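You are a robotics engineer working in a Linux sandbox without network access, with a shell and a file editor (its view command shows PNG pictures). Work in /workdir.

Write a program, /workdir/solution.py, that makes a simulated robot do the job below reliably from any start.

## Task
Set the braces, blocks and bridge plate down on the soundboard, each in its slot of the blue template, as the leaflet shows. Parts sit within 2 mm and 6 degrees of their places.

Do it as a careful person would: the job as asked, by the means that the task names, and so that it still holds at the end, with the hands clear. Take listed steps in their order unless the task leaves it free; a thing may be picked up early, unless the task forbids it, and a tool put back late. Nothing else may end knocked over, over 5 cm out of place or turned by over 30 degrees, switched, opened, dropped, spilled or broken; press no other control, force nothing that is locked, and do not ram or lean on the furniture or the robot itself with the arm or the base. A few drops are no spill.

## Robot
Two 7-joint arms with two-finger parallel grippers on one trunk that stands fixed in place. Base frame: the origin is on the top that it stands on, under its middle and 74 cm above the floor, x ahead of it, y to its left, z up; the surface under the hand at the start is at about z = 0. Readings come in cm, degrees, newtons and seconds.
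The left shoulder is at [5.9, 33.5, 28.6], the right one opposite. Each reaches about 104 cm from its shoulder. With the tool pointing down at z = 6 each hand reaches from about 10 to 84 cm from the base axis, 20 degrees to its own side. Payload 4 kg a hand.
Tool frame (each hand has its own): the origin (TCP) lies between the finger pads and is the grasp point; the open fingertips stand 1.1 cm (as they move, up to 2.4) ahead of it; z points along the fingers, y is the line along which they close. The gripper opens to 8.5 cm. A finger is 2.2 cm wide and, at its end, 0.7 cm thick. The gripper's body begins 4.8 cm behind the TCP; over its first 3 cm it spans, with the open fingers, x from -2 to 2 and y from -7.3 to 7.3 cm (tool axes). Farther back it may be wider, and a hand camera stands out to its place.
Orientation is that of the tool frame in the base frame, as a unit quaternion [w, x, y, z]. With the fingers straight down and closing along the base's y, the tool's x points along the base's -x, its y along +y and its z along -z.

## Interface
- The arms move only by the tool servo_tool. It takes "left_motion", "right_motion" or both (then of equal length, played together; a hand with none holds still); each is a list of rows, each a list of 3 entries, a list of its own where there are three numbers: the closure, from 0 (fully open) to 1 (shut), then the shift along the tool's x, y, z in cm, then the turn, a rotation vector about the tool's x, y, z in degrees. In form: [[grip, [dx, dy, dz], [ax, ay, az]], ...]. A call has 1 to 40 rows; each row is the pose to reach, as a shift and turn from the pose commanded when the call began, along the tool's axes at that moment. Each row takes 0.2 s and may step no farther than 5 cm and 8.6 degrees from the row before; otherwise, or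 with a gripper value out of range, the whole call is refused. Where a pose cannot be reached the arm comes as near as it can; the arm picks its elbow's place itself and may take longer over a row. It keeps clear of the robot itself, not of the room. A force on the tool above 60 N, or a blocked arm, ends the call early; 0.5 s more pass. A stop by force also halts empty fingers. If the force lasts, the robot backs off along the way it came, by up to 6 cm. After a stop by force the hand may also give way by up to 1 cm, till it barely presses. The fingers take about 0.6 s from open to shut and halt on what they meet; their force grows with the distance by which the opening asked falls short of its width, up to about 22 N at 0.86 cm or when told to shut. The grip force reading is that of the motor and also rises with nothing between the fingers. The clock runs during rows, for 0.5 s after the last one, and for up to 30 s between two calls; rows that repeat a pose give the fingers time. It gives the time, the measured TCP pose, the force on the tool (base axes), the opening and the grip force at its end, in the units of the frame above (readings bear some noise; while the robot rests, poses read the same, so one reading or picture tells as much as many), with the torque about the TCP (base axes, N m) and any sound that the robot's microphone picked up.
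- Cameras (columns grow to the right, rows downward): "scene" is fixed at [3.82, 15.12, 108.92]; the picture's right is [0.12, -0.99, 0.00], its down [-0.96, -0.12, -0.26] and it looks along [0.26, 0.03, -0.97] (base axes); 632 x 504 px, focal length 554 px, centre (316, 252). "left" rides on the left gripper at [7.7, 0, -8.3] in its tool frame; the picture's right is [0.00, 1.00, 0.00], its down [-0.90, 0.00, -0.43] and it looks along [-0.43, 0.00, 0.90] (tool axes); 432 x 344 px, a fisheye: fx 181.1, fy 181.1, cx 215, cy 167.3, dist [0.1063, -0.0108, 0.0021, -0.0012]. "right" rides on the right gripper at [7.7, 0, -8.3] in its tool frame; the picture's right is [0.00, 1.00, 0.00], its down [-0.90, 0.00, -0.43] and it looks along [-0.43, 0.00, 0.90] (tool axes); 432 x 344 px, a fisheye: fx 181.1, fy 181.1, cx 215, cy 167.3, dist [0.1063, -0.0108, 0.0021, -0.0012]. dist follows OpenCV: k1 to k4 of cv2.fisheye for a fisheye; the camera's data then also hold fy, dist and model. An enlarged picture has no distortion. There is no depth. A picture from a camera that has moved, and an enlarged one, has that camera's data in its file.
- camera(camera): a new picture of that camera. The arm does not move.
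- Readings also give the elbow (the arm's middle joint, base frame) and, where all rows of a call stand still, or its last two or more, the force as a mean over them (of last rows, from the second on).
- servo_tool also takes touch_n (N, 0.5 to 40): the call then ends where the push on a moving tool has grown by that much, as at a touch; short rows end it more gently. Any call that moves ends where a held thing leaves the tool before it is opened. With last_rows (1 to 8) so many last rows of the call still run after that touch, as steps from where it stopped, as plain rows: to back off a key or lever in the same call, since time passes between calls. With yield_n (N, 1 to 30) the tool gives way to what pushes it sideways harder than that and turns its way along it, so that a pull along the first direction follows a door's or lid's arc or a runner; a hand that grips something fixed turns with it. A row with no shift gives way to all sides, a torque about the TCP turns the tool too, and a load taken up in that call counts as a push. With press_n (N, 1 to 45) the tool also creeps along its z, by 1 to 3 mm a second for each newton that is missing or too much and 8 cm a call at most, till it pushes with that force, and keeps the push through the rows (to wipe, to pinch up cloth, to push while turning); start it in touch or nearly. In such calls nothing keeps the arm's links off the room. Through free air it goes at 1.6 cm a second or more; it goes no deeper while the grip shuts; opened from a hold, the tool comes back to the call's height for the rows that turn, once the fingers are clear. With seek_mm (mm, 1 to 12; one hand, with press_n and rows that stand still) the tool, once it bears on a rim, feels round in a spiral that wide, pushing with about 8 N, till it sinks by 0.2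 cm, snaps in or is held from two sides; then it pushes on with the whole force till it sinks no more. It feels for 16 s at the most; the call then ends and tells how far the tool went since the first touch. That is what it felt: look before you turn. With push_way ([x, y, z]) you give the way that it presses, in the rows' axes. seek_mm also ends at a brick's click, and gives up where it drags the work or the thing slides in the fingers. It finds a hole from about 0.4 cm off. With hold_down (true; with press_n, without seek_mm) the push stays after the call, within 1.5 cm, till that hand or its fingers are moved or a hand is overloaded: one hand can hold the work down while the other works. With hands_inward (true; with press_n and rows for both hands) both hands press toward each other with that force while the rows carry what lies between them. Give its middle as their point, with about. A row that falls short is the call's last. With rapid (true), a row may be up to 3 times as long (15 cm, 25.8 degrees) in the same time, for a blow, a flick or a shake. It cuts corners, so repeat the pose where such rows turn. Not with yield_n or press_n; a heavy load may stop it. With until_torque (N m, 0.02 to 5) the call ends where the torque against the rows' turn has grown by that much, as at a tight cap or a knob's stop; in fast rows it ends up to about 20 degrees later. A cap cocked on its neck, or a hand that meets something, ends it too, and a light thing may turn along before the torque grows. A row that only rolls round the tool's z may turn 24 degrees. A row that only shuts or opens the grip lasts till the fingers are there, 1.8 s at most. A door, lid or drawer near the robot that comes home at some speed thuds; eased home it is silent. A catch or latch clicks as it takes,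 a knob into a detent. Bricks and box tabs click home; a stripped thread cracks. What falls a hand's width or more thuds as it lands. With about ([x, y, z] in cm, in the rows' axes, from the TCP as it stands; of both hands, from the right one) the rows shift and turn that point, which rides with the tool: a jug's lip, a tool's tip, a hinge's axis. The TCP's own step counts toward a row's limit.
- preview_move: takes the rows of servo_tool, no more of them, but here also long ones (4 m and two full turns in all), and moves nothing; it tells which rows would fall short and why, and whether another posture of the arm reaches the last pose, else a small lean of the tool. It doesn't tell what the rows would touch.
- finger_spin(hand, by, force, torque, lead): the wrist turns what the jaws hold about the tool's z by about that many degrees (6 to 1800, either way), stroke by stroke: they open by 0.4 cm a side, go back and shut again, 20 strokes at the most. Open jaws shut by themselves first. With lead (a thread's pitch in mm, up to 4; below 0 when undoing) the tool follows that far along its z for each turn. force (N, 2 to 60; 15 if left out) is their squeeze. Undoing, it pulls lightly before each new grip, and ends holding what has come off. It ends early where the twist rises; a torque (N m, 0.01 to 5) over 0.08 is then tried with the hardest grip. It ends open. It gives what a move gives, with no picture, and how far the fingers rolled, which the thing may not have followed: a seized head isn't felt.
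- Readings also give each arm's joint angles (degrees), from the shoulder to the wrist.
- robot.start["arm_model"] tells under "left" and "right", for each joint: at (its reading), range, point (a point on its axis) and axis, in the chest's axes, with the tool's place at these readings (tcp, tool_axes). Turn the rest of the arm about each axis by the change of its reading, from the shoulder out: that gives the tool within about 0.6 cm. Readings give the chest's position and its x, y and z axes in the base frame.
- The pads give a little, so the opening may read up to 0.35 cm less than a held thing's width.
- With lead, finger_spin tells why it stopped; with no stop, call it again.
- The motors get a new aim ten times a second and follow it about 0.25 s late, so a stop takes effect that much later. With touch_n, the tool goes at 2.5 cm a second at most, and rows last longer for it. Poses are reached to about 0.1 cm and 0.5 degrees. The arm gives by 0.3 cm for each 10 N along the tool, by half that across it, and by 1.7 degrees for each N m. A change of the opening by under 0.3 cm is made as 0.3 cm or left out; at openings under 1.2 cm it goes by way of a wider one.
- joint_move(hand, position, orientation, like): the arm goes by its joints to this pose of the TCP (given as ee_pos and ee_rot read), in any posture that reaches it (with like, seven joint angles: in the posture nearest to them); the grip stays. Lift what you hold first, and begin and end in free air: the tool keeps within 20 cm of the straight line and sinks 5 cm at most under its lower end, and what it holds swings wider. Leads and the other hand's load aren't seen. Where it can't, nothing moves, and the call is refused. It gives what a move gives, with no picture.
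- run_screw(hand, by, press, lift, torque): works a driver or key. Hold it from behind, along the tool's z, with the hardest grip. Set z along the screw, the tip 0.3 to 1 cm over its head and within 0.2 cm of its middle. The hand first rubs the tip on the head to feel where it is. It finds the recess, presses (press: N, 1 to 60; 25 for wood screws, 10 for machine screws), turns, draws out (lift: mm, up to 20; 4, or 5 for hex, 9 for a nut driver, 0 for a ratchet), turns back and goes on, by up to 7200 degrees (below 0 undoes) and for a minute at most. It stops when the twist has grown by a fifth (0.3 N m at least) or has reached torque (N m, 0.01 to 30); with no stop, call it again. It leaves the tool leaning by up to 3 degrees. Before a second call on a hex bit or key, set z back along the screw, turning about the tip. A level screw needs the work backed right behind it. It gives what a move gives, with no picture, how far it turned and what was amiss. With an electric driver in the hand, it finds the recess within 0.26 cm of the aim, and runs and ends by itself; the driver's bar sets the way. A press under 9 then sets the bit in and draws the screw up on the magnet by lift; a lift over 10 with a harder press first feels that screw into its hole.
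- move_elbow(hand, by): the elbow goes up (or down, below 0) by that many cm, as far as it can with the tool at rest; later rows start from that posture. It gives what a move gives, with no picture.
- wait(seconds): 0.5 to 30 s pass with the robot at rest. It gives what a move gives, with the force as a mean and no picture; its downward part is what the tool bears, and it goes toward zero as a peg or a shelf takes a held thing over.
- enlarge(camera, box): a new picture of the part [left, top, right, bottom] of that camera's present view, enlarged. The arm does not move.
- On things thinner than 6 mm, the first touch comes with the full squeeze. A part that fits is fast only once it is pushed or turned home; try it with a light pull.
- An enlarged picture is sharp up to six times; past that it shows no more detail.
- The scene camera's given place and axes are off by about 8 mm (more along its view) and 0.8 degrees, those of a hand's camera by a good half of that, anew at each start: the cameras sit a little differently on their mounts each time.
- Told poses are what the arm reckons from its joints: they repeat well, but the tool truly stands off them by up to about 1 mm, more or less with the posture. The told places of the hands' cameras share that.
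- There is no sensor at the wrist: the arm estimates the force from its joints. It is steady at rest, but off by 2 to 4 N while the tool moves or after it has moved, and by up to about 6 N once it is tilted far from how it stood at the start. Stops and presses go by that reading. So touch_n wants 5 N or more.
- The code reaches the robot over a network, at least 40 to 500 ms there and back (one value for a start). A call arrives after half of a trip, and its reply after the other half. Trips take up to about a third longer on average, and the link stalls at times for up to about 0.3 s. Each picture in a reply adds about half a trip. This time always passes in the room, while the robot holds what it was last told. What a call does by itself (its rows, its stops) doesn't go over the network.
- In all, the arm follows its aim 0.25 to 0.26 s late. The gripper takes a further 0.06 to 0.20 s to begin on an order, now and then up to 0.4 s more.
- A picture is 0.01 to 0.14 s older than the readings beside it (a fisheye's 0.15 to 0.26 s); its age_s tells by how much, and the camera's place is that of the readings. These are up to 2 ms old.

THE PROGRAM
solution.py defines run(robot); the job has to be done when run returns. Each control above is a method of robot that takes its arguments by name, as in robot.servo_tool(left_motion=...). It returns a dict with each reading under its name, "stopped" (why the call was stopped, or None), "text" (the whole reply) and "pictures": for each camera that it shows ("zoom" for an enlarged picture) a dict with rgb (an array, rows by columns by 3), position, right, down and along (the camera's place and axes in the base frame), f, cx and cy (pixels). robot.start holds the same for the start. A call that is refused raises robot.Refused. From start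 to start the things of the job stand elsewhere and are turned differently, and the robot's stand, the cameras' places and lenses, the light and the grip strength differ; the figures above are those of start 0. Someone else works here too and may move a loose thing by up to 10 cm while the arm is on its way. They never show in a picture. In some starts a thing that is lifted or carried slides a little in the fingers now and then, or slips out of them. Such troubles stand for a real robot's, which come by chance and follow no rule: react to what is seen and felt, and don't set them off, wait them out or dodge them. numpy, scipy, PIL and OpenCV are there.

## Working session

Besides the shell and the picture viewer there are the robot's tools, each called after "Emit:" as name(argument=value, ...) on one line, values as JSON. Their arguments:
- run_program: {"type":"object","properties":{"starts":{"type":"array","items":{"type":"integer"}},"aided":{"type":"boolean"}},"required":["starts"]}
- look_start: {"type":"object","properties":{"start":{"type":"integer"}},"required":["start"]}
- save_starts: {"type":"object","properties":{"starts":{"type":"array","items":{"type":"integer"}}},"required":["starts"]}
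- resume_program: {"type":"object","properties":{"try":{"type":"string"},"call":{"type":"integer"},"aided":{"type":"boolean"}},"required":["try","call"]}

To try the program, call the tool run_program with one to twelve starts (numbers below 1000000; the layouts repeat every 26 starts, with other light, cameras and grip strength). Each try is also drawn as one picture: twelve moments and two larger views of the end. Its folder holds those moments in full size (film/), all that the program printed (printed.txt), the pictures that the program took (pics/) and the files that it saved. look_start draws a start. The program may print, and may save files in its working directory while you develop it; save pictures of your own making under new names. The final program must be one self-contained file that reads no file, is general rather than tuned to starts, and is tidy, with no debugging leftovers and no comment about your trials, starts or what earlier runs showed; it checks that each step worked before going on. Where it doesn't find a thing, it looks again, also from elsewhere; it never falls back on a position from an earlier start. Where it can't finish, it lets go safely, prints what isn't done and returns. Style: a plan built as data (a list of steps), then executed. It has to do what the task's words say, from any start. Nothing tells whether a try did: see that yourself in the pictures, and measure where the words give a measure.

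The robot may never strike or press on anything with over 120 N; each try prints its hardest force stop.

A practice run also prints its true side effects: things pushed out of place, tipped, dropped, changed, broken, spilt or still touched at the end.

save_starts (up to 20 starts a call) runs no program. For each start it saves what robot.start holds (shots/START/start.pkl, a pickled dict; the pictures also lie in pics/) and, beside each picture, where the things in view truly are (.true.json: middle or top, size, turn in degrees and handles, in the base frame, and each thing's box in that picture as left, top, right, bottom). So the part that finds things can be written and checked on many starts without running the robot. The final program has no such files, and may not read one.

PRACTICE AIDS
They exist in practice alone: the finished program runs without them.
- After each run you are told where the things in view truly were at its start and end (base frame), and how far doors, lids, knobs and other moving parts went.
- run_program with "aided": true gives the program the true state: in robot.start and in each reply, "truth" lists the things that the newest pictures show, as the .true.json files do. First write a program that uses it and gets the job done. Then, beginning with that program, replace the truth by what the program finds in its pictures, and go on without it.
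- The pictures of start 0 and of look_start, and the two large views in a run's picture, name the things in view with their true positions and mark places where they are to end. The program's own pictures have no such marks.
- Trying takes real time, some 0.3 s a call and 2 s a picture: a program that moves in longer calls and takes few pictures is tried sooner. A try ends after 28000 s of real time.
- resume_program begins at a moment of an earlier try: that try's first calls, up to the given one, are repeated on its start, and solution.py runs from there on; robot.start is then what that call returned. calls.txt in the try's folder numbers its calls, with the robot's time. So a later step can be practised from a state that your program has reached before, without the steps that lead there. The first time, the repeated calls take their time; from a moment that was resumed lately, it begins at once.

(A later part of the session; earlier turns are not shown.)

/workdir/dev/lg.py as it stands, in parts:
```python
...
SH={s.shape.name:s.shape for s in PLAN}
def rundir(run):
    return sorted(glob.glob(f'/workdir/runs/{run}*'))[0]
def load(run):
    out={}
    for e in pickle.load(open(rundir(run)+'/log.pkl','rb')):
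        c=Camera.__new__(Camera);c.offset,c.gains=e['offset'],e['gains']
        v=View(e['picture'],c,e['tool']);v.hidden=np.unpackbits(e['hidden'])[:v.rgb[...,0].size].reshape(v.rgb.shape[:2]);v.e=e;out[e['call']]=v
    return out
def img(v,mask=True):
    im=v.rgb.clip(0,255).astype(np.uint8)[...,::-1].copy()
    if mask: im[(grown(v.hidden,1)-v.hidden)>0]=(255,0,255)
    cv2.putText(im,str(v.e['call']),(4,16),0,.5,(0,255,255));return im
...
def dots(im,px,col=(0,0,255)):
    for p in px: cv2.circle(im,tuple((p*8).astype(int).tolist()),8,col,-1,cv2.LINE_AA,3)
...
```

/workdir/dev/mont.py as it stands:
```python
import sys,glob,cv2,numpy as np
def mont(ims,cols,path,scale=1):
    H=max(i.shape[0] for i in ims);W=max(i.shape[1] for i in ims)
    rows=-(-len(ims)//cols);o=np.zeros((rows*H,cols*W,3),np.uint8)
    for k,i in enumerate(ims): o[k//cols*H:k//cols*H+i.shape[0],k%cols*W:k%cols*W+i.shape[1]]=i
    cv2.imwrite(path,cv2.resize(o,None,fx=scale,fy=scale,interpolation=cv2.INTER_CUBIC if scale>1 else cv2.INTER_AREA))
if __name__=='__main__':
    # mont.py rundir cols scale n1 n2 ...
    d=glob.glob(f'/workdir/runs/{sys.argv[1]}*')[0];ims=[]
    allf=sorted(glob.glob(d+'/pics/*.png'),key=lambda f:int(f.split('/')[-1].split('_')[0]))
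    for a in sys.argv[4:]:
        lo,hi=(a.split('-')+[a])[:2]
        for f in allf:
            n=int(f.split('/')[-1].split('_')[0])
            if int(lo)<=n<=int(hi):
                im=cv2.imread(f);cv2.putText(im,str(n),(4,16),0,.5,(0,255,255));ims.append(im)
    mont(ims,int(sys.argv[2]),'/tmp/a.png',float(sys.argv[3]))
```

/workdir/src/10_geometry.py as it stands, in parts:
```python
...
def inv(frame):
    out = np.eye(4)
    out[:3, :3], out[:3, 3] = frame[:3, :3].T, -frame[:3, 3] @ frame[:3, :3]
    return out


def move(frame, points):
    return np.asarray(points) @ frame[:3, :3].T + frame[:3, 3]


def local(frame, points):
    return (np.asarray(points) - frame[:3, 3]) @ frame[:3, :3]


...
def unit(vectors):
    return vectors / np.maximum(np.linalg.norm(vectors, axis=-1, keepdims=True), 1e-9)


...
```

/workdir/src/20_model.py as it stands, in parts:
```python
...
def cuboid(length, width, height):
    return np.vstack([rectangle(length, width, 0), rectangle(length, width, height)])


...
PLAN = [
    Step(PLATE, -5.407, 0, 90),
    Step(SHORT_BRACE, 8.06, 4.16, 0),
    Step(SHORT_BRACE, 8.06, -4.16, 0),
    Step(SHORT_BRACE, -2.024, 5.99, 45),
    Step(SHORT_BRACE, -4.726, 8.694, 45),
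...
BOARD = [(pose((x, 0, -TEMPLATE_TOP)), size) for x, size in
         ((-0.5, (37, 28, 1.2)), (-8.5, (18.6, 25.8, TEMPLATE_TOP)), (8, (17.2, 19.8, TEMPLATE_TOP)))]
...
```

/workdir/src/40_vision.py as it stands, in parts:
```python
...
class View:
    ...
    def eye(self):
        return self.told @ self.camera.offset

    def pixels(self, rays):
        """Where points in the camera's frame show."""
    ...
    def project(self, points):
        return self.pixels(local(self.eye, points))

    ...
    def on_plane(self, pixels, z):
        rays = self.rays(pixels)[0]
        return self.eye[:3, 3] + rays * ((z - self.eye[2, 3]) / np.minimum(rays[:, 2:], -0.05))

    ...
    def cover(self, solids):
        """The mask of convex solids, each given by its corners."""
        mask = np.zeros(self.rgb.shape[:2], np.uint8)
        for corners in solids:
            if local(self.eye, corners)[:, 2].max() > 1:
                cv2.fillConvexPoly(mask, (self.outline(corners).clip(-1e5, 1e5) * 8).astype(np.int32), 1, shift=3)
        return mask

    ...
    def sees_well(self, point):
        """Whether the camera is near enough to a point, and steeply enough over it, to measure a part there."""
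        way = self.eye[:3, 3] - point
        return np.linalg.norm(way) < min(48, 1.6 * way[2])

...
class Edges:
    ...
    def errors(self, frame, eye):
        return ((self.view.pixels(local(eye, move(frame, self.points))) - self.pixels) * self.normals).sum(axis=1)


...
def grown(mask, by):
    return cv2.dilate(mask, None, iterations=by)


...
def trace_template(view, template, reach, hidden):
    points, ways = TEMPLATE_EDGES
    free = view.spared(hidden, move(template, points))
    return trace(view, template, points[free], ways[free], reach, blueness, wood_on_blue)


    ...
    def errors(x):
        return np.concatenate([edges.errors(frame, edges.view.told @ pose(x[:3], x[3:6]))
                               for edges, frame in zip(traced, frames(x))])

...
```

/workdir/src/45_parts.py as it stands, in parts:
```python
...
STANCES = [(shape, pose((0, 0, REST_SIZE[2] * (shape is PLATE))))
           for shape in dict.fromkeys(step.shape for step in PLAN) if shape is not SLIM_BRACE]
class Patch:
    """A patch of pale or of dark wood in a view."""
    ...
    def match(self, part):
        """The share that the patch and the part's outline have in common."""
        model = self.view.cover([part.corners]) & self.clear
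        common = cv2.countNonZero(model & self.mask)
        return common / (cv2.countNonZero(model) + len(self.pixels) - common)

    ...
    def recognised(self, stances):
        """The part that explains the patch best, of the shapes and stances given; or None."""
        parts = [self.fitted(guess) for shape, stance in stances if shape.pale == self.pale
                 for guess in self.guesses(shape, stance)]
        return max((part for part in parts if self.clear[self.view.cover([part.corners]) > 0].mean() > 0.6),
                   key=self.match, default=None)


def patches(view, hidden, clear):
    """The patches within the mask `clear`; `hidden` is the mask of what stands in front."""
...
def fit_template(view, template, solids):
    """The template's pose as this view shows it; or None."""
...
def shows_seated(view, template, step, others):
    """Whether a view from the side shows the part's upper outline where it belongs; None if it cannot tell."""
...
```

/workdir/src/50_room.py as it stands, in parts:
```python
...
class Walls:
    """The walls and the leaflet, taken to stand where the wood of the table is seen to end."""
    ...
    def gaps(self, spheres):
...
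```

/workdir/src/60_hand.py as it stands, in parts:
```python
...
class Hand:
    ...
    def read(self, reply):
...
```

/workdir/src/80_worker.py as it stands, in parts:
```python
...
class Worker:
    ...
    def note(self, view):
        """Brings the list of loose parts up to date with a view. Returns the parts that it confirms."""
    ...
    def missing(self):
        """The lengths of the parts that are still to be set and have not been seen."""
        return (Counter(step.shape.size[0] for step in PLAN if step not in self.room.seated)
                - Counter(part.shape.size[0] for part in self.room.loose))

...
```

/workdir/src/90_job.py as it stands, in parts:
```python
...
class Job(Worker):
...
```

```bash
cd /workdir; cat > dev/t_seat.py <<'EOF'
exec(open('/workdir/dev/lg.py').read().split("if __name__")[0])
ims=[]
for a in sys.argv[1:]:
    run,call,k=a.split(':');v=load(run)[int(call)];e=v.e;step=PLAN[int(k)]
    seated=[move(e['template']@PLAN[j].seat,PLAN[j].shape.corners) for j in e['seated']]
    loose=[move(f,SH[n].corners) for n,f in e['loose']]
    T=fit_template(v,e['template'],seated+loose)
    others=[move(e['template']@PLAN[j].seat,PLAN[j].shape.corners) for j in e['seated'] if j!=int(k)]+loose
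    im=img(v)
    old=trace;got=[]
    def trace(*a):
        r=old(*a);got.append((a,r));return r
    print(a,shows_seated(v,T,step,others),(inv(e['template'])@T)[:3,3])
    trace=old
    a,r=got[-1];err=r.errors(T@step.seat,v.eye)
    print(len(a[2]),len(r.points),np.c_[r.points[:,0],err][::max(1,len(err)//14)].T)
    dots(im,v.project(move(a[1],a[2])),(0,0,255));dots(im,r.pixels,(0,255,0));ims.append(im)
mont(ims,2,'/tmp/a.png',1.0)
EOF
python3 dev/t_seat.py 015_start1:616:9 015_start1:830:11 015_start5:398:8 015_start3:613:7
```

```text
015_start1:616:9 False [ 0.05 -0.02  0.08]
123 75 [[ 6.65 -6.63 -5.85 -4.94 -4.38 -0.48  0.12  0.72  1.32  1.93  4.15  4.72  5.28  5.85  6.42]
 [-0.01 -0.04  0.02 -0.05  0.04 -0.03 -0.02  0.    0.02  0.05  0.04  0.05  0.04  0.04  0.03]]
015_start1:830:11 False [0.09 0.11 0.02]
152 23 [[-7.8  -7.8  -7.8  -7.8  -7.8  -7.8  -7.59 -7.48 -7.37 -7.26 -7.15 -7.03 -6.92 -6.81 -6.7  -6.25 -6.14 -6.03 -5.92 -5.8  -4.69 -4.58 -4.46]
 [-0.02 -0.03 -0.02 -0.02 -0.02 -0.   -0.    0.    0.01  0.01  0.02  0.04  0.05  0.06  0.04 -0.02 -0.01  0.01  0.04  0.06  0.    0.02  0.08]]
015_start5:398:8 False [-0.05 -0.   -0.03]
140 139 [[-11.93 -11.58 -10.55  -9.52  -8.5   -7.34  -0.66   0.42   4.6    5.67   6.75   7.82   8.95   9.98  11.01  11.9 ]
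 [  0.08  -0.02  -0.04  -0.06  -0.07  -0.04  -0.09  -0.07  -0.12  -0.14  -0.13  -0.1   -0.12  -0.09  -0.1    0.  ]]
015_start3:613:7 False [-0.02 -0.03  0.  ]
136 121 [[ 11.92 -11.9  -11.01 -10.09  -9.18  -8.18  -6.15  -5.19  -1.37  -0.42   0.54   1.49   3.52   8.06  11.46  11.9 ]
 [  0.08  -0.03  -0.12  -0.14  -0.14  -0.15  -0.15  -0.13  -0.1   -0.1   -0.12  -0.12  -0.12  -0.02  -0.03   0.03]]
```

View /tmp/a.png

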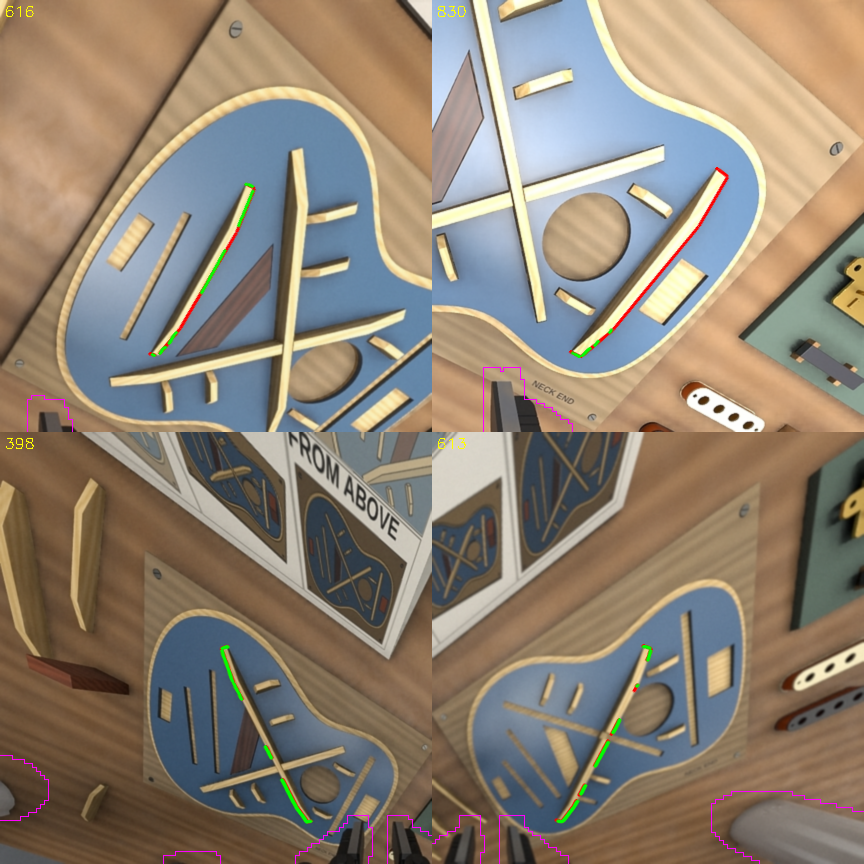

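```bash
cd /workdir; cat > dev/t_seat2.py <<'EOF'
exec(open('/workdir/dev/lg.py').read().split("if __name__")[0])
import re
for run in sys.argv[1:]:
    V=load(run);k=None;done=set()
    for line in open(rundir(run)+'/printed.txt'):
        m=re.match(r'\[(\d+) \S+ STEP (\d+)',line)
        if m:k=int(m[2])
        m=re.match(r'\[(\d+) \S+ +seated\? (\w+)',line)
        if not m or k in done: continue
        done.add(k)
        v=V[int(m[1])];e=v.e;step=PLAN[k]
        seated=[move(e['template']@PLAN[j].seat,PLAN[j].shape.corners) for j in e['seated']]
        loose=[move(f,SH[n].corners) for n,f in e['loose']]
        T=fit_template(v,e['template'],seated+loose)
        others=[move(e['template']@PLAN[j].seat,PLAN[j].shape.corners) for j in e['seated'] if j!=k]+loose
        old=trace;got=[]
        def trace(*a):
            r=old(*a);got.append((a,r));return r
        s=shows_seated(v,T,step,others)
        trace=old
        a,r=got[-1];err=r.errors(T@step.seat,v.eye)
        te=trace_template(v,T,0.25,grown(v.hidden|v.cover(seated+loose),5));terr=te.errors(T,v.eye)
        px=np.linalg.norm(v.eye[:3,3]-(T@step.seat)[:3,3])/v.picture['f']
        print(run,m[1],k,s,len(a[2]),len(r.points),'err',np.percentile(err,[25,50,75]) if len(err) else None,'px %.3f'%px,'tmpl bias %.3f'%np.median(terr),e['hand'])
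EOF
python3 dev/t_seat2.py 015_start0 015_start1 015_start3 015_start5
```

```text
015_start0 73 0 True 102 100 err [-0.02 -0.01  0.  ] px 0.070 tmpl bias 0.004 left
015_start0 110 1 True 36 36 err [0.02 0.03 0.05] px 0.050 tmpl bias 0.001 left
015_start0 145 2 True 37 37 err [0.03 0.03 0.06] px 0.050 tmpl bias 0.002 left
015_start0 181 3 True 37 37 err [-0.04 -0.02  0.02] px 0.056 tmpl bias 0.003 left
015_start0 217 4 True 37 37 err [0.02 0.03 0.05] px 0.056 tmpl bias 0.003 left
015_start0 252 5 True 37 37 err [0.04 0.04 0.06] px 0.056 tmpl bias 0.004 left
015_start0 288 6 True 37 37 err [0.04 0.04 0.05] px 0.056 tmpl bias 0.004 left
015_start0 327 7 True 114 113 err [0.05 0.06 0.08] px 0.071 tmpl bias 0.002 left
015_start0 361 9 True 123 120 err [-0.02  0.01  0.04] px 0.092 tmpl bias 0.004 left
015_start0 425 10 True 90 90 err [0.   0.02 0.04] px 0.056 tmpl bias 0.006 left
015_start0 460 11 True 152 147 err [-0.03 -0.02  0.03] px 0.150 tmpl bias -0.002 left
015_start1 230 0 True 102 98 err [-0.    0.01  0.01] px 0.091 tmpl bias 0.007 left
015_start1 267 1 True 35 27 err [-0.02 -0.01  0.04] px 0.050 tmpl bias 0.003 left
015_start1 303 2 True 37 37 err [-0.01  0.    0.05] px 0.050 tmpl bias 0.003 left
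015_start1 339 3 True 37 30 err [-0.01  0.01  0.03] px 0.056 tmpl bias 0.004 left
015_start1 402 4 True 37 37 err [0.03 0.04 0.05] px 0.056 tmpl bias 0.004 left
015_start1 442 5 True 37 37 err [-0.05 -0.03 -0.01] px 0.057 tmpl bias 0.005 left
015_start1 479 6 True 37 37 err [-0.02  0.    0.03] px 0.037 tmpl bias 0.002 right
015_start1 522 7 True 113 86 err [-0.04 -0.01  0.01] px 0.173 tmpl bias -0.000 left
015_start1 581 8 True 113 113 err [-0.01  0.02  0.03] px 0.072 tmpl bias 0.008 left
015_start1 616 9 False 123 75 err [-0.02  0.02  0.04] px 0.092 tmpl bias 0.005 left
015_start1 714 10 False 90 57 err [-0.01  0.02  0.04] px 0.075 tmpl bias 0.002 right
015_start1 830 11 False 152 23 err [-0.01  0.01  0.04] px 0.084 tmpl bias -0.001 right
015_start1 1340 12 True 111 104 err [-0.01  0.04  0.07] px 0.052 tmpl bias 0.001 right
015_start1 1410 13 True 76 76 err [0.01 0.02 0.07] px 0.055 tmpl bias 0.001 right
015_start3 296 1 True 36 36 err [0.   0.01 0.04] px 0.050 tmpl bias 0.004 left
015_start3 334 2 True 37 37 err [-0.02 -0.01  0.01] px 0.050 tmpl bias 0.002 right
015_start3 390 3 True 37 37 err [0.01 0.02 0.04] px 0.055 tmpl bias 0.005 left
015_start3 429 4 True 37 37 err [-0.04 -0.03 -0.01] px 0.055 tmpl bias 0.004 left
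015_start3 464 5 True 37 37 err [-0.01 -0.    0.02] px 0.057 tmpl bias 0.008 left
015_start3 613 7 False 136 121 err [-0.13 -0.12 -0.08] px 0.173 tmpl bias -0.004 left
015_start3 2458 9 True 127 124 err [-0.05 -0.04 -0.03] px 0.091 tmpl bias 0.012 left
015_start3 2512 10 True 90 90 err [0.02 0.03 0.04] px 0.056 tmpl bias 0.011 left
015_start3 2549 11 True 152 148 err [-0.03 -0.01  0.01] px 0.084 tmpl bias 0.000 right
015_start3 2626 12 True 72 72 err [0.   0.02 0.09] px 0.051 tmpl bias 0.009 right
015_start3 2662 13 True 74 74 err [0.02 0.03 0.09] px 0.056 tmpl bias -0.001 right
015_start5 73 0 True 102 98 err [-0. -0.  0.] px 0.093 tmpl bias 0.007 left
015_start5 111 1 True 37 37 err [0.02 0.02 0.04] px 0.041 tmpl bias 0.001 left
015_start5 147 2 True 37 37 err [-0.03 -0.02 -0.01] px 0.051 tmpl bias 0.003 left
015_start5 183 3 True 37 37 err [-0.03 -0.02  0.01] px 0.056 tmpl bias 0.004 left
015_start5 222 4 True 37 37 err [0.03 0.04 0.06] px 0.058 tmpl bias 0.002 right
015_start5 257 5 True 37 37 err [0.04 0.04 0.04] px 0.037 tmpl bias 0.004 right
015_start5 320 6 True 37 37 err [0.   0.02 0.03] px 0.057 tmpl bias 0.004 left
015_start5 361 7 True 117 109 err [-0.08 -0.06 -0.02] px 0.173 tmpl bias -0.002 left
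015_start5 398 8 False 140 139 err [-0.12 -0.08 -0.05] px 0.173 tmpl bias -0.005 left
015_start5 1276 9 True 119 119 err [0.01 0.02 0.03] px 0.096 tmpl bias 0.003 right
015_start5 1310 10 True 90 90 err [-0.02 -0.01  0.01] px 0.083 tmpl bias 0.004 right
015_start5 1345 11 True 152 148 err [-0.01  0.    0.03] px 0.088 tmpl bias -0.007 right
015_start5 1384 12 True 74 73 err [-0.01  0.01  0.1 ] px 0.054 tmpl bias 0.000 right
015_start5 1425 13 True 52 52 err [0.01 0.03 0.04] px 0.046 tmpl bias -0.001 right
```

```bash
cd /workdir; grep -n "^\[21[4-9]\|^\[6[01][0-9] \|^\[5[89][0-9] " runs/015_start3/printed.txt | cut -c1-170 | head -50; python3 dev/lg.py 015_start3 3 0.8 575-578 582 602 2144 2163
```

```text
146:[580 294s] take wide cross brace [35.25 25.88  0.  ] 0.9 left cost 0.0 lean [-0.  0.] x 0.0 open 2.3 to [34.13 -9.58  1.45] -45.1
147:[582 295s]    again [-0.   0.3  0. ] mm [ 0.    0.   -0.15] deg
148:[586 297s]    again [-0.1 -0.6  0. ] mm [ 0.    0.   -0.21] deg
149:[592 298s]    settled [-0.5 -0.5 -0.5] mm [-0.34 -0.23  0.22] deg
150:[596 300s]    took w=0.88
151:[601 303s]    template [-0.  -0.2  0.5] mm [ 0.    0.   -0.02] deg
152:[601 303s]    held [-1.4  0.2  0.2] mm [-0.   -1.73 -0.01] deg
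153:[606 305s]    settled [-0.9 -0.6  0.1] mm [-0.07 -0.23 -0.28] deg
154:[607 306s]     servo_tool {'touch_n': 5} STOP stopped in row 5 (left hand): the force on the tool changed by as much as was asked; the commanded pose now lies on the 
155:[608 310s]     servo_tool {'press_n': 6, 'seek_mm': 3} STOP stopped in row 1 (left hand): it sank and bears again, or is held from two sides; the commanded pose is no
156:[608 310s]    insert True [-2.3  0.7  0.7] mm [ 0.28  0.62 -0.07] deg dz -0.6 [-1.7  0.4 -0.4]
157:[613 312s]    template [-0.2 -0.3  0. ] mm [ 0.    0.   -0.01] deg
158:[613 312s]    seated? False
159:[616 313s]    template [-0.2 -0.3  0.1] mm [ 0.    0.   -0.01] deg
160:[616 313s]    seated? False
161:[619 314s]    template [-0.1 -0.3  0.1] mm [ 0.    0.   -0.02] deg
162:[619 314s]    seated? False
196:[2140 1108s]    again [0.3 3.4 0. ] mm [0.   0.   1.12] deg
197:[2140 1108s] notch [('slim cross brace', '[39.73 23.18  0.  ] 0.3')]
198:[2142 1109s] take slim cross brace [39.73 23.18  0.  ] 0.3 left cost 0.8 lean [-0.  0.] x 1.5 open 2.0999999999999996 to [37.33 -9.59  1.45] -135.1
199:[2144 1110s]    again [-0.1 -0.1  0. ] mm [ 0.    0.   -0.24] deg
200:[2148 1111s]    again [-0.3 -1.1  0. ] mm [0.   0.   0.22] deg
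201:[2154 1112s]    settled [-0.1 -0.6  0.6] mm [-0.46 -0.    0.03] deg
202:[2158 1114s]    took w=0.68
203:[2163 1117s]    template [ 0.  -0.3  0.8] mm [0.   0.   0.01] deg
204:[2163 1117s]    held [-0.6 -0.2  0.2] mm [-0.   -0.    0.14] deg
205:[2168 1119s]    settled [ 0.2 -0.4  0.6] mm [-0.09  0.22 -0.24] deg
206:[2169 1120s]     servo_tool {'touch_n': 5} STOP stopped in row 6 (left hand): the force on the tool changed by as much as was asked; the commanded pose now lies on th
207:[2170 1124s]     servo_tool {'press_n': 6, 'seek_mm': 3} STOP stopped in row 1 (left hand): it sank and bears again, or is held from two sides; the commanded pose is 
208:[2171 1133s]     servo_tool {'press_n': 6, 'seek_mm': 3} STOP stopped in row 1 (left hand): it sank and bears again, or is held from two sides; the commanded pose is 
209:[2172 1137s]     servo_tool {'press_n': 6, 'seek_mm': 3} STOP stopped in row 1 (left hand): it sank and bears again, or is held from two sides; the commanded pose is 
210:[2172 1137s]    insert False [ 0.3 -7.9 -9.3] mm [ 1.61  0.3  -1.52] deg dz 9.3 [-1.2 -0.4  1.4]
211:[2177 1139s]    template [-0.2 -0.2  0.8] mm [0.   0.   0.01] deg
212:[2177 1139s]    held [-0.3  0.3  0.2] mm [-0.   -0.   -0.08] deg
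213:[2182 1141s]    settled [-0.2  0.1  0.8] mm [ 0.15 -0.06  0.2 ] deg
214:[2183 1142s]     servo_tool {'touch_n': 5} STOP stopped in row 6 (left hand): the force on the tool changed by as much as was asked; the commanded pose now lies on th
215:[2184 1147s]     servo_tool {'press_n': 6, 'seek_mm': 3} STOP stopped in row 1 (left hand): it sank and bears again, or is held from two sides; the commanded pose is 
216:[2185 1153s]     servo_tool {'press_n': 6, 'seek_mm': 3} STOP stopped in row 1 (left hand): it sank and bears again, or is held from two sides; the commanded pose is 
217:[2186 1159s]     servo_tool {'press_n': 6, 'seek_mm': 3} STOP None 
218:[2186 1159s]    insert False [  1.9  -4.9 -11.3] mm [-0.11 -0.04  1.33] deg dz 11.3 [1.8 2.8 6.2]
219:[2191 1160s]    template [ 0.1 -0.2  0.9] mm [0.   0.   0.04] deg
220:[2191 1161s]    held [-0.8 -0.6  0.2] mm [-0.   -1.56  0.36] deg
221:[2196 1162s]    settled [-0.  -0.3  0.3] mm [0.23 0.41 0.23] deg
222:[2197 1163s]     servo_tool {'touch_n': 5} STOP stopped in row 3 (left hand): the force on the tool changed by as much as was asked; the commanded pose now lies on th
223:[2198 1164s]     servo_tool {'press_n': 6, 'seek_mm': 3} STOP stopped in row 1 (left hand): it sank and bears again, or is held from two sides; the commanded pose is 
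224:[2199 1167s]     servo_tool {'press_n': 6, 'seek_mm': 3} STOP stopped in row 1 (left hand): it sank and bears again, or is held from two sides; the commanded pose is 
```

View /tmp/a.png

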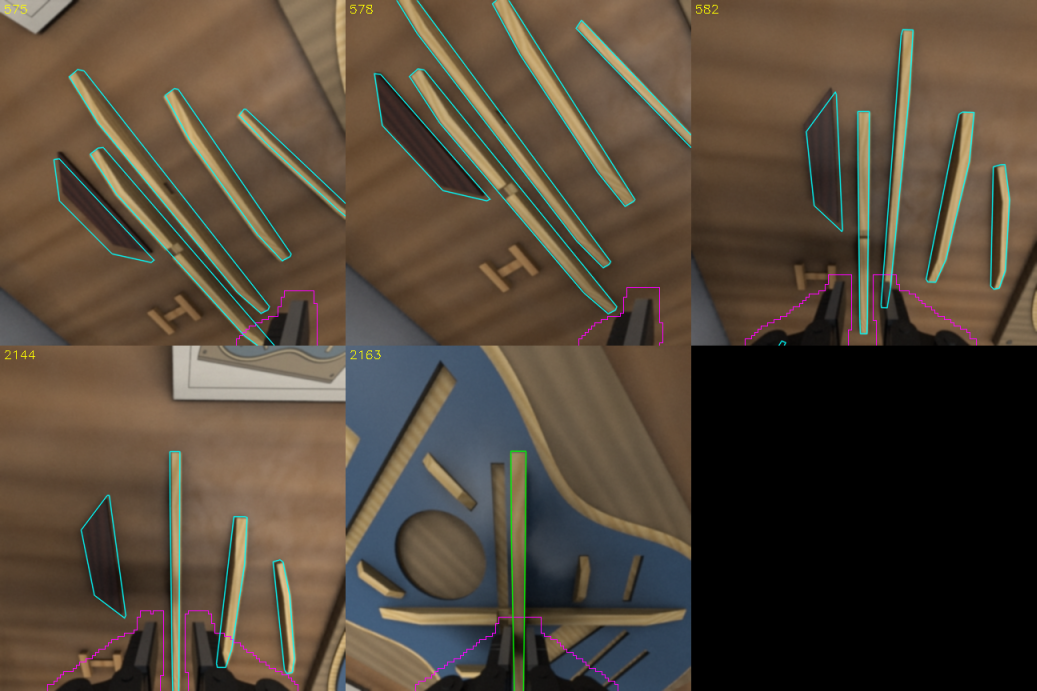

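```bash
cd /workdir; sed -n '488,497p' runs/015_start0/calls.txt | cut -c1-420; cat > dev/t_note.py <<'EOF'
exec(open('/workdir/dev/lg.py').read().split("if __name__")[0])
TR=pickle.load(open('/workdir/dev/truth.pkl','rb'))
run=sys.argv[1];V=load(run);s=int(rundir(run).split('start')[-1])%26
first,snaps=pickle.load(open(rundir(run)+'/snaps.pkl','rb'))
class R:pass
r=R();r.start=first;job=Job(r);room=job.room;room.template=list(snaps.values())[0]['template'];room.walls=Walls([h.overview for h in job.hands],room.template)
last={e.e['hand']:e.camera.offset for e in V.values()}
old=Patch.recognised
def rec(self,st):
    p=old(self,st);spot=self.view.on_plane(self.pixels.mean(axis=0)[None],1)[0]
    t=min(TR[s],key=lambda t:np.linalg.norm(np.array(t['centre'][:2])-(spot if p is None else p.middle)[:2]))
    d=np.linalg.norm(np.array(t['centre'][:2])-(spot if p is None else p.middle)[:2])
    if p is not None and self.match(p)>0.6 or d<2: print('  ',p and p.shape.name,p and '%.2f'%self.match(p),spot[:2],len(self.pixels),'|',t['name'],'%.1f'%d)
    return p
Patch.recognised=rec
for c,v in V.items():
    if c>int(sys.argv[2]):break
    v.camera.offset=last[v.e['hand']]
    n=len(room.loose);job.note(v);print(c,v.e['hand'],v.eye[:3,3],len(room.loose),dict(job.missing()))
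EOF
python3 dev/t_note.py 015_start1 193 | cut -c1-150 | head -150
```

```text
488 729.9 s servo_tool
489 730.7 s servo_tool
490 731.7 s wait
491 731.8 s enlarge
492 733.0 s servo_tool
   short brace 0.92 [43.73 10.92] 183 | short brace 0.2
   short brace 0.89 [33.3  11.83] 150 | short brace 0.2
   short brace 0.80 [23.98 12.41] 181 | short brace 0.1
   short brace 0.85 [26.01 21.78] 156 | short brace 0.1
   tail block 0.96 [31.36 19.22] 905 | tail block 0.1
5 right [35.46 -6.16 27.83] 5 {np.float64(10.4): 1, np.float64(3.4): 2, np.float64(23.8): 2, np.float64(13.26): 1, np.float64(10.0): 1, np.float64(15.
8 right [ 38.81 -17.34  27.77] 5 {np.float64(10.4): 1, np.float64(3.4): 2, np.float64(23.8): 2, np.float64(13.26): 1, np.float64(10.0): 1, np.float64(
11 right [36.29 -5.79 27.8 ] 5 {np.float64(10.4): 1, np.float64(3.4): 2, np.float64(23.8): 2, np.float64(13.26): 1, np.float64(10.0): 1, np.float64(15
14 right [ 32.79 -16.33  27.85] 5 {np.float64(10.4): 1, np.float64(3.4): 2, np.float64(23.8): 2, np.float64(13.26): 1, np.float64(10.0): 1, np.float64
   transverse bar 0.84 [42.65 19.7 ] 2274 | transverse bar 0.2
   long tone bar 0.96 [45.02 15.75] 1091 | long tone bar 0.1
19 left [35.66 -5.31 27.61] 7 {np.float64(10.4): 1, np.float64(3.4): 2, np.float64(23.8): 2, np.float64(10.0): 1, np.float64(4.6): 1}
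22 left [ 38.76 -16.42  27.61] 7 {np.float64(10.4): 1, np.float64(3.4): 2, np.float64(23.8): 2, np.float64(10.0): 1, np.float64(4.6): 1}
   short brace 0.85 [23.89 12.51] 185 | short brace 0.2
25 left [35.91 -5.36 27.62] 7 {np.float64(10.4): 1, np.float64(3.4): 2, np.float64(23.8): 2, np.float64(10.0): 1, np.float64(4.6): 1}
28 left [ 32.79 -16.13  27.62] 7 {np.float64(10.4): 1, np.float64(3.4): 2, np.float64(23.8): 2, np.float64(10.0): 1, np.float64(4.6): 1}
   short tone bar 0.97 [22.57 31.59] 1565 | short tone bar 0.0
   short brace 0.90 [ 6.23 17.11] 374 | short brace 0.2
   short brace 0.87 [46.61 22.15] 189 | short brace 0.1
   transverse bar 0.81 [45.29 15.83] 575 | long tone bar 1.4
31 left [26.53 15.8  33.74] 10 {np.float64(10.4): 1, np.float64(23.8): 2, np.float64(4.6): 1}
   wide cross brace 0.97 [44.59 25.78] 2970 | wide cross brace 0.1
   long tone bar 0.75 [45.37 15.85] 730 | long tone bar 0.1
   bridge plate 0.93 [45.91 30.8 ] 2289 | bridge plate 0.0
34 left [44.55 15.96 33.74] 12 {np.float64(23.8): 1, np.float64(4.6): 1}
   short brace 0.81 [43.47 11.45] 102 | short brace 0.3
37 left [26.49 33.85 33.68] 12 {np.float64(23.8): 1, np.float64(4.6): 1}
   wide cross brace 0.94 [46.46 39.11] 1921 | slim cross brace 0.0
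   short brace 0.81 [32.98 11.98] 165 | short brace 0.5
40 left [44.51 33.86 33.78] 13 {np.float64(4.6): 1}
44 left [26.58 -2.16 33.78] 13 {np.float64(4.6): 1}
   short brace 0.67 [ 71.75 -13.98] 293 | leaflet 15.0
47 left [44.63 -2.02 33.7 ] 13 {np.float64(4.6): 1}
   short brace 0.75 [25.52 21.88] 118 | short brace 0.1
51 left [ 8.48  5.6  32.73] 13 {np.float64(4.6): 1}
   short brace 0.67 [71.98 16.27] 144 | leaflet 19.0
   short brace 0.79 [43.59 11.03] 192 | short brace 0.3
   transverse bar 0.79 [46.26 15.8 ] 556 | long tone bar 1.5
   short brace 0.82 [47.06 22.09] 132 | short brace 0.2
55 left [62.7  15.73 33.7 ] 13 {np.float64(4.6): 1}
58 left [62.8  33.86 33.65] 13 {np.float64(4.6): 1}
62 left [ 8.52 -2.36 33.73] 13 {np.float64(4.6): 1}
   short tone bar 0.67 [ 68.84 -13.62] 624 | leaflet 12.1
   short brace 0.77 [68.49 -9.98] 277 | leaflet 9.7
66 left [62.79 -2.29 33.74] 13 {np.float64(4.6): 1}
   short brace 0.68 [71.69 -3.49] 239 | leaflet 7.8
69 left [ 44.67 -20.34  33.72] 13 {np.float64(4.6): 1}
75 right [ 26.92 -20.64  33.96] 13 {np.float64(4.6): 1}
79 right [ 62.91 -20.66  34.02] 12 {np.float64(3.4): 1, np.float64(4.6): 1}
83 right [  8.72 -20.76  33.92] 12 {np.float64(3.4): 1, np.float64(4.6): 1}
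88 right [ 26.35 -38.44  34.  ] 12 {np.float64(3.4): 1, np.float64(4.6): 1}
91 right [ 44.35 -38.47  33.98] 12 {np.float64(3.4): 1, np.float64(4.6): 1}
95 right [  8.27 -48.07  32.96] 12 {np.float64(3.4): 1, np.float64(4.6): 1}
   short tone bar 0.61 [ 46.03 -53.94] 669 | leaflet 54.9
99 right [ 62.42 -38.63  33.96] 12 {np.float64(3.4): 1, np.float64(4.6): 1}
102 right [ 26.23 -56.17  33.96] 12 {np.float64(3.4): 1, np.float64(4.6): 1}
   short tone bar 0.70 [ 72.68 -42.94] 412 | leaflet 43.2
105 right [ 44.38 -56.49  33.91] 13 {np.float64(3.4): 1, np.float64(4.6): 1}
108 right [ 62.46 -56.62  33.95] 12 {np.float64(3.4): 1, np.float64(4.6): 1}
112 right [  8.29 -55.99  33.97] 12 {np.float64(3.4): 1, np.float64(4.6): 1}
   short brace 0.90 [46.92 21.93] 172 | short brace 0.2
117 right [38.15  3.76 29.95] 13 {np.float64(4.6): 1}
   short brace 0.32 [64.39 -1.72] 401 | leaflet 0.9
   short brace 0.30 [64.22  0.04] 126 | leaflet 1.2
120 right [56.26  3.56 29.98] 13 {np.float64(4.6): 1}
125 left [38.77 21.8  29.73] 13 {np.float64(4.6): 1}
   short brace 0.81 [47.03 22.1 ] 221 | short brace 0.2
128 left [56.76 21.83 29.74] 13 {np.float64(4.6): 1}
131 left [ 38.81 -14.15  29.7 ] 13 {np.float64(4.6): 1}
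   transverse bar 0.17 [65.16 -1.62] 3087 | leaflet 0.0
   short brace 0.19 [62.98 -0.55] 114 | leaflet 1.8
   short brace 0.81 [33.29 11.79] 170 | short brace 0.2
   None None [63.57 -1.57] 81 | leaflet 1.0
134 left [ 56.79 -14.19  29.73] 13 {np.float64(4.6): 1}
138 left [20.76  3.89 29.67] 13 {np.float64(4.6): 1}
141 left [50.75  3.7  29.76] 13 {np.float64(4.6): 1}
   short brace 0.75 [46.94 22.14] 228 | short brace 0.1
144 left [50.72 21.76 29.69] 13 {np.float64(4.6): 1}
148 left [ 20.66 -14.4   29.76] 13 {np.float64(4.6): 1}
   short brace 0.26 [66.29 -0.39] 52 | leaflet 1.8
151 left [ 50.63 -14.31  29.68] 13 {np.float64(4.6): 1}
156 right [ 39.07 -32.53  29.97] 13 {np.float64(4.6): 1}
159 right [ 57.03 -32.4   29.95] 13 {np.float64(4.6): 1}
162 right [ 20.31 -32.51  29.94] 13 {np.float64(4.6): 1}
165 right [ 50.22 -32.46  29.99] 13 {np.float64(4.6): 1}
   short tone bar 0.61 [ 30.48 -56.98] 1267 | leaflet 64.2
   short tone bar 0.63 [ 43.02 -53.64] 655 | leaflet 55.3
   short tone bar 0.62 [ 46.5  -53.64] 627 | leaflet 54.4
168 right [ 38.29 -50.28  29.93] 13 {np.float64(4.6): 1}
   short tone bar 0.66 [ 66.26 -46.25] 623 | leaflet 43.8
171 right [ 56.25 -50.48  29.95] 13 {np.float64(4.6): 1}
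175 right [ 20.24 -50.18  29.99] 13 {np.float64(4.6): 1}
   short tone bar 0.64 [ 46.17 -53.66] 867 | leaflet 55.4
   short tone bar 0.60 [ 42.72 -53.77] 921 | leaflet 57.0
   short tone bar 0.68 [ 70.82 -46.34] 905 | leaflet 46.0
178 right [ 50.25 -50.47  29.9 ] 13 {np.float64(4.6): 1}
   short brace 0.61 [ 40.29 -68.78] 160 | leaflet 72.1
181 right [ 38.2  -68.24  29.97] 13 {np.float64(4.6): 1}
   short brace 0.66 [ 57.74 -41.87] 130 | leaflet 40.9
185 right [ 56.33 -68.48  29.95] 13 {np.float64(4.6): 1}
189 right [ 20.26 -68.29  29.96] 13 {np.float64(4.6): 1}
193 right [ 50.3  -68.52  29.94] 13 {np.float64(4.6): 1}
```

```bash
cd /workdir; python3 dev/lg.py 015_start1 3 0.8 31 37 51 447-449 1343-1350; grep -h took runs/01[45]*/printed.txt | awk '{print $4}' | sort | uniq -c | tr '\n' ' '
```

```text
     17 w=0.59       7 w=0.60      16 w=0.61       3 w=0.67       2 w=0.68       1 w=0.71       1 w=0.72       2 w=0.87       4 w=0.88       2 w=0.90       1 w=0.92       1 w=1.39       3 w=1.40       1 w=1.41       2 w=2.40       3 w=2.41       2 w=2.58       1 w=2.59       1 w=2.60       1 w=3.20       1 w=3.39 
```

View /tmp/a.png

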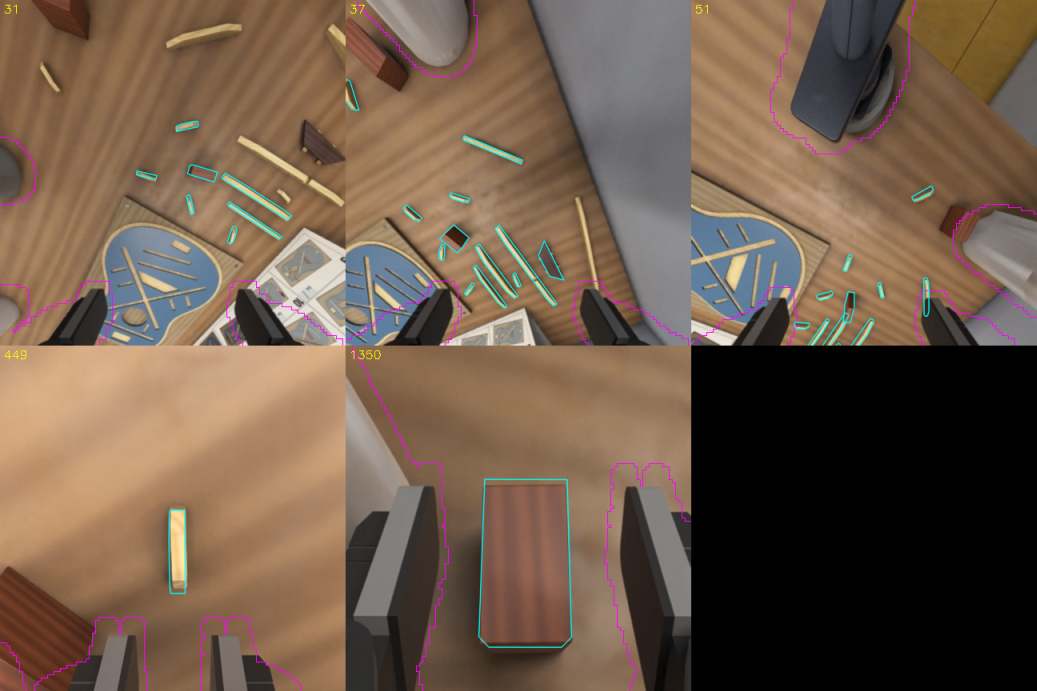

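```bash
cd /workdir; cat > dev/t_rec.py <<'EOF'
exec(open('/workdir/dev/lg.py').read().split("if __name__")[0])
def misfit(self,part):
    model=self.view.cover([part.corners])&self.clear
    far=max(cv2.distanceTransform(1-a,cv2.DIST_L2,3)[b>0].max(initial=0) for a,b in((model,self.mask),(self.mask,model)))
    return far,local(self.view.eye,part.middle)[2]/self.view.picture['f']
rows=[]
for run in sys.argv[1:]:
    V=load(run);first,snaps=pickle.load(open(rundir(run)+'/snaps.pkl','rb'))
    class R:pass
    r=R();r.start=first;job=Job(r);room=job.room;T=room.template=list(snaps.values())[0]['template'];room.walls=Walls([h.overview for h in job.hands],room.template)
    last={e.e['hand']:e.camera.offset for e in V.values()}
    for c,v in V.items():
        if c>700 or v.e['load']:continue
        v.camera.offset=last[v.e['hand']]
        hidden = cv2.copyMakeBorder(v.hidden[1:-1, 1:-1], 1, 1, 1, 1, cv2.BORDER_CONSTANT, value=1)
        ignored = grown(v.cover([move(T @ foot, cuboid(*size)) for foot, size in BOARD]+[move(T@PLAN[j].seat,PLAN[j].shape.corners) for j in v.e['seated']]), 2)
        clear = 1 - (hidden | ignored)
        for p in patches(v,hidden,clear):
            spot=v.on_plane(p.pixels.mean(axis=0)[None],1)[0]
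            if not v.sees_well(spot) or room.walls.gaps(np.r_[spot,0][None])[0]<-1: continue
            hyp=[p.recognised([st]) for st in STANCES] if p.whole else []
            hyp=sorted([(p.match(h),*misfit(p,h),h.shape.name,h.middle) for h in hyp if h],key=lambda x:-x[0])
            tr=[t for t in v.e['truth'] or [] if np.linalg.norm(np.array(t['centre'][:2])-(hyp[0][4] if hyp else spot)[:2])<2.2]
            way=v.eye[:3,3]-spot
            rows.append(dict(run=run,call=c,spot=spot,whole=p.whole,pale=p.pale,n=len(p.pixels),hyp=hyp,truth=[t['name'] for t in tr],dist=np.linalg.norm(way),elev=np.degrees(np.arcsin(unit(way)[2])),px=local(v.eye,spot)[2]/v.picture['f'],wall=room.walls.gaps(np.r_[spot,0][None])[0]))
pickle.dump(rows,open('/tmp/rec_%s.pkl'%sys.argv[1],'wb'))
EOF
python3 dev/t_rec.py 015_start0 015_start3 & python3 dev/t_rec.py 015_start1 015_start5; wait
cat > /tmp/an.py <<'EOF'
import pickle,glob,numpy as np
np.set_printoptions(precision=2,suppress=True,linewidth=200)
rows=sum([pickle.load(open(f,'rb')) for f in glob.glob('/tmp/rec_*.pkl')],[])
from collections import defaultdict
G=defaultdict(list);bad=[]
for r in rows:
    if not r['hyp']:continue
    tr=[t.replace('slim','wide') for t in r['truth']]
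    for h in r['hyp']:
        if h[3] in tr: G[h[3]].append((h[0],h[1],h[1]*h[2],(h[1]-1.5)*h[2]))
        elif h[0]>0.66: bad.append((r['run'],r['call'],h[3],round(h[0],2),'far %.1f %.2f'%(h[1],(h[1]-1.5)*h[2]),tr,r['spot'][:2],'d%.0f e%.0f w%.0f'%(r['dist'],r['elev'],r['wall'])))
for k,v in G.items():
    v=np.array(v);print(k,len(v),'match',np.percentile(v[:,0],[5,15,50]),'far cm-1.5px',np.percentile(v[:,3],[50,85,95]))
print(len(bad))
for b in sorted(bad,key=lambda b:float(b[4].split()[-1]))[:45]:print(*b)
EOF
python3 /tmp/an.py
```

```text
short brace 292 match [0.78 0.82 0.91] far cm-1.5px [-0.01  0.07  0.14]
tail block 48 match [0.9  0.94 0.95] far cm-1.5px [-0.02  0.09  0.17]
transverse bar 76 match [0.81 0.86 0.92] far cm-1.5px [-0.02  0.06  0.12]
long tone bar 88 match [0.76 0.84 0.92] far cm-1.5px [-0.02  0.06  0.13]
short tone bar 38 match [0.69 0.76 0.89] far cm-1.5px [-0.01  0.13  0.19]
wide cross brace 59 match [0.83 0.87 0.91] far cm-1.5px [0.05 0.13 0.26]
bridge plate 52 match [0.83 0.87 0.89] far cm-1.5px [0.48 0.7  0.97]
neck block 16 match [0.93 0.94 0.97] far cm-1.5px [0.06 0.13 0.25]
285
015_start5 507 short brace 0.76 far 2.3 0.09 [] [58.77 -9.94] d36 e52 w0
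015_start1 55 short brace 0.67 far 2.3 0.11 [] [71.98 16.27] d34 e74 w0
015_start5 597 short brace 0.75 far 2.3 0.11 [] [61.15 -7.87] d34 e79 w0
015_start5 700 short brace 0.72 far 2.3 0.12 [] [ 30.55 -58.51] d39 e47 w16
015_start3 249 short brace 0.8 far 6.8 0.20 ['plate rest'] [38.48 32.89] d13 e76 w12
015_start3 245 short brace 0.71 far 7.1 0.23 ['plate rest'] [38.43 32.96] d17 e79 w12
015_start3 201 short brace 0.73 far 7.8 0.24 ['plate rest'] [38.46 32.88] d17 e75 w12
015_start5 458 short brace 0.68 far 3.7 0.30 [] [61.47  2.37] d40 e55 w0
015_start3 227 short brace 0.81 far 9.4 0.30 ['plate rest'] [38.51 32.97] d14 e76 w12
015_start3 205 short brace 0.74 far 11.0 0.31 ['plate rest'] [38.46 32.87] d14 e72 w12
015_start1 483 short brace 0.8 far 5.7 0.32 ['plate rest'] [47.9  30.54] d26 e74 w13
015_start3 513 short brace 0.74 far 15.6 0.34 ['plate rest'] [32.2  33.03] d19 e67 w12
015_start3 535 short brace 0.76 far 16.2 0.36 ['plate rest'] [32.25 33.04] d19 e67 w12
015_start3 539 short brace 0.75 far 17.2 0.36 ['plate rest'] [32.26 33.05] d15 e61 w11
015_start1 677 transverse bar 0.8 far 3.8 0.37 [] [ 27.88 -52.09] d36 e67 w20
015_start3 557 short brace 0.76 far 16.4 0.37 ['plate rest'] [32.24 33.02] d19 e67 w12
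015_start3 695 short tone bar 0.78 far 3.7 0.37 [] [ 29.1  -38.55] d47 e44 w15
015_start3 531 short brace 0.77 far 4.2 0.38 ['plate rest'] [32.15 33.09] d33 e90 w11
015_start3 561 short brace 0.76 far 18.0 0.38 ['plate rest'] [32.25 33.03] d15 e61 w12
015_start5 594 short brace 0.67 far 4.6 0.39 [] [70.11 14.89] d34 e77 w0
015_start3 107 short brace 0.72 far 4.8 0.39 [] [ 64.87 -13.45] d35 e57 w0
015_start3 517 short brace 0.76 far 20.1 0.43 ['plate rest'] [32.24 32.99] d15 e60 w12
015_start1 66 short brace 0.77 far 5.2 0.44 [] [68.49 -9.98] d34 e74 w0
015_start0 335 transverse bar 0.72 far 11.1 0.46 ['long tone bar'] [38.51 24.15] d14 e65 w31
015_start1 40 long tone bar 0.91 far 5.5 0.47 ['short tone bar'] [22.78 31.77] d39 e56 w12
015_start1 486 short brace 0.73 far 8.8 0.47 ['plate rest'] [47.87 30.36] d31 e52 w14
015_start1 677 transverse bar 0.7 far 4.6 0.50 [] [ 29.48 -52.69] d36 e66 w20
015_start3 553 short brace 0.69 far 5.2 0.51 ['plate rest'] [32.11 33.06] d33 e89 w11
015_start5 504 short brace 0.69 far 6.1 0.52 [] [ 65.66 -11.89] d34 e58 w0
015_start5 474 short tone bar 0.79 far 5.2 0.61 [] [ 29.08 -38.48] d46 e44 w37
015_start3 101 short tone bar 0.75 far 5.1 0.61 [] [ 29.1  -38.49] d47 e44 w15
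015_start3 241 short brace 0.7 far 6.6 0.64 ['plate rest'] [38.55 33.01] d33 e80 w12
015_start1 128 bridge plate 0.71 far 6.0 0.66 ['tail block'] [29.6  17.23] d40 e46 w27
015_start3 110 transverse bar 0.8 far 6.4 0.68 ['long tone bar'] [38.12 12.14] d43 e42 w32
015_start5 9 bridge plate 0.7 far 6.4 0.70 [] [34.3  14.67] d40 e41 w31
015_start5 426 short brace 0.66 far 7.1 0.71 [] [70.28 18.33] d34 e76 w0
015_start0 38 bridge plate 0.74 far 5.6 0.74 ['tail block'] [21.24 20.39] d47 e45 w35
015_start5 638 short tone bar 0.79 far 6.0 0.75 [] [ 29.08 -37.91] d46 e44 w37
015_start1 629 bridge plate 0.68 far 6.7 0.79 ['neck block'] [ 5.33 23.7 ] d40 e54 w20
015_start5 587 neck block 0.81 far 6.1 0.79 ['tail block'] [34.07 11.86] d41 e54 w34
015_start1 677 long tone bar 0.8 far 6.6 0.81 [] [ 29.48 -52.69] d36 e66 w20
015_start1 40 transverse bar 0.72 far 8.8 0.86 ['short tone bar'] [22.78 31.77] d39 e56 w12
015_start1 47 short brace 0.67 far 6.8 0.86 [] [ 71.75 -13.98] d44 e48 w0
015_start5 431 long tone bar 0.68 far 6.7 0.86 ['transverse bar'] [40.33 19.4 ] d42 e52 w26
015_start1 677 long tone bar 0.73 far 6.8 0.87 [] [ 26.36 -51.7 ] d36 e68 w21
```

```bash
cd /workdir; grep "^\[3[4-8][0-9] \|^Trying again: the fingers met" runs/015_start1/printed.txt | cut -c1-190 | head -24; python3 dev/lg.py 015_start1 3 0.8 343-349 358-362; python3 - <<'EOF'
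exec(open('/workdir/dev/lg.py').read().split("if __name__")[0])
V=load('015_start0');v=V[491];print(v.tool,v.e['opening'],v.e['held'])
EOF
```

```text
[341 183s] take short brace [46.84 21.98  0.  ] 170.0 left cost 0.0 lean [0. 0.] x -0.0 open 1.6 to [44.35 -6.48  1.45] 135.1
[343 183s]    again [ 1.2 -1.6  0. ] mm [0.   0.   0.81] deg
[348 185s]    again [-0.1 -0.1  0. ] mm [0.   0.   0.02] deg
[350 186s]     servo_tool {'touch_n': 7} STOP stopped in row 2 (left hand): the force on the tool changed by as much as was asked; the commanded pose now lies on the row's line, as far along
Trying again: the fingers met something at the short brace.
[356 189s] take short brace [46.86 22.17  0.  ] 170.4 left cost 0.0 lean [0. 0.] x -0.0 open 2.0 to [44.35 -6.48  1.45] 135.1
[358 190s]    again [0.8 0.3 0. ] mm [0.   0.   0.78] deg
[362 192s]    again [0.2 0.1 0. ] mm [ 0.    0.   -0.31] deg
[364 192s]     servo_tool {'touch_n': 7} STOP stopped in row 2 (left hand): the force on the tool changed by as much as was asked; the commanded pose now lies on the row's line, as far along
Trying again: the fingers met something at the short brace.
[370 197s] take short brace [46.85 22.17  0.  ] 171.1 left cost 0.0 lean [-0.  0.] x 0.0 open 2.0 to [44.35 -6.48  1.45] 135.1
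[372 198s]    again [-1.4  0.   0. ] mm [ 0.    0.   -0.94] deg
[376 199s]    again [ 0.2 -0.1  0. ] mm [0.   0.   0.56] deg
[382 201s]    settled [-0.2  0.1  0.2] mm [ 0.48  0.31 -0.29] deg
[386 203s]    took w=0.61
Trying again: the fingers met something at the transverse bar.
[[-0.93 -0.   -0.38 34.57]
 [ 0.    1.   -0.   12.55]
 [ 0.38 -0.   -0.93  8.23]
 [ 0.    0.    0.    1.  ]] 1.4 [[ 0.93 -0.    0.37 -1.53]
 [-0.   -1.    0.   -0.  ]
 [ 0.37 -0.   -0.93  4.58]
 [ 0.    0.    0.    1.  ]]
```

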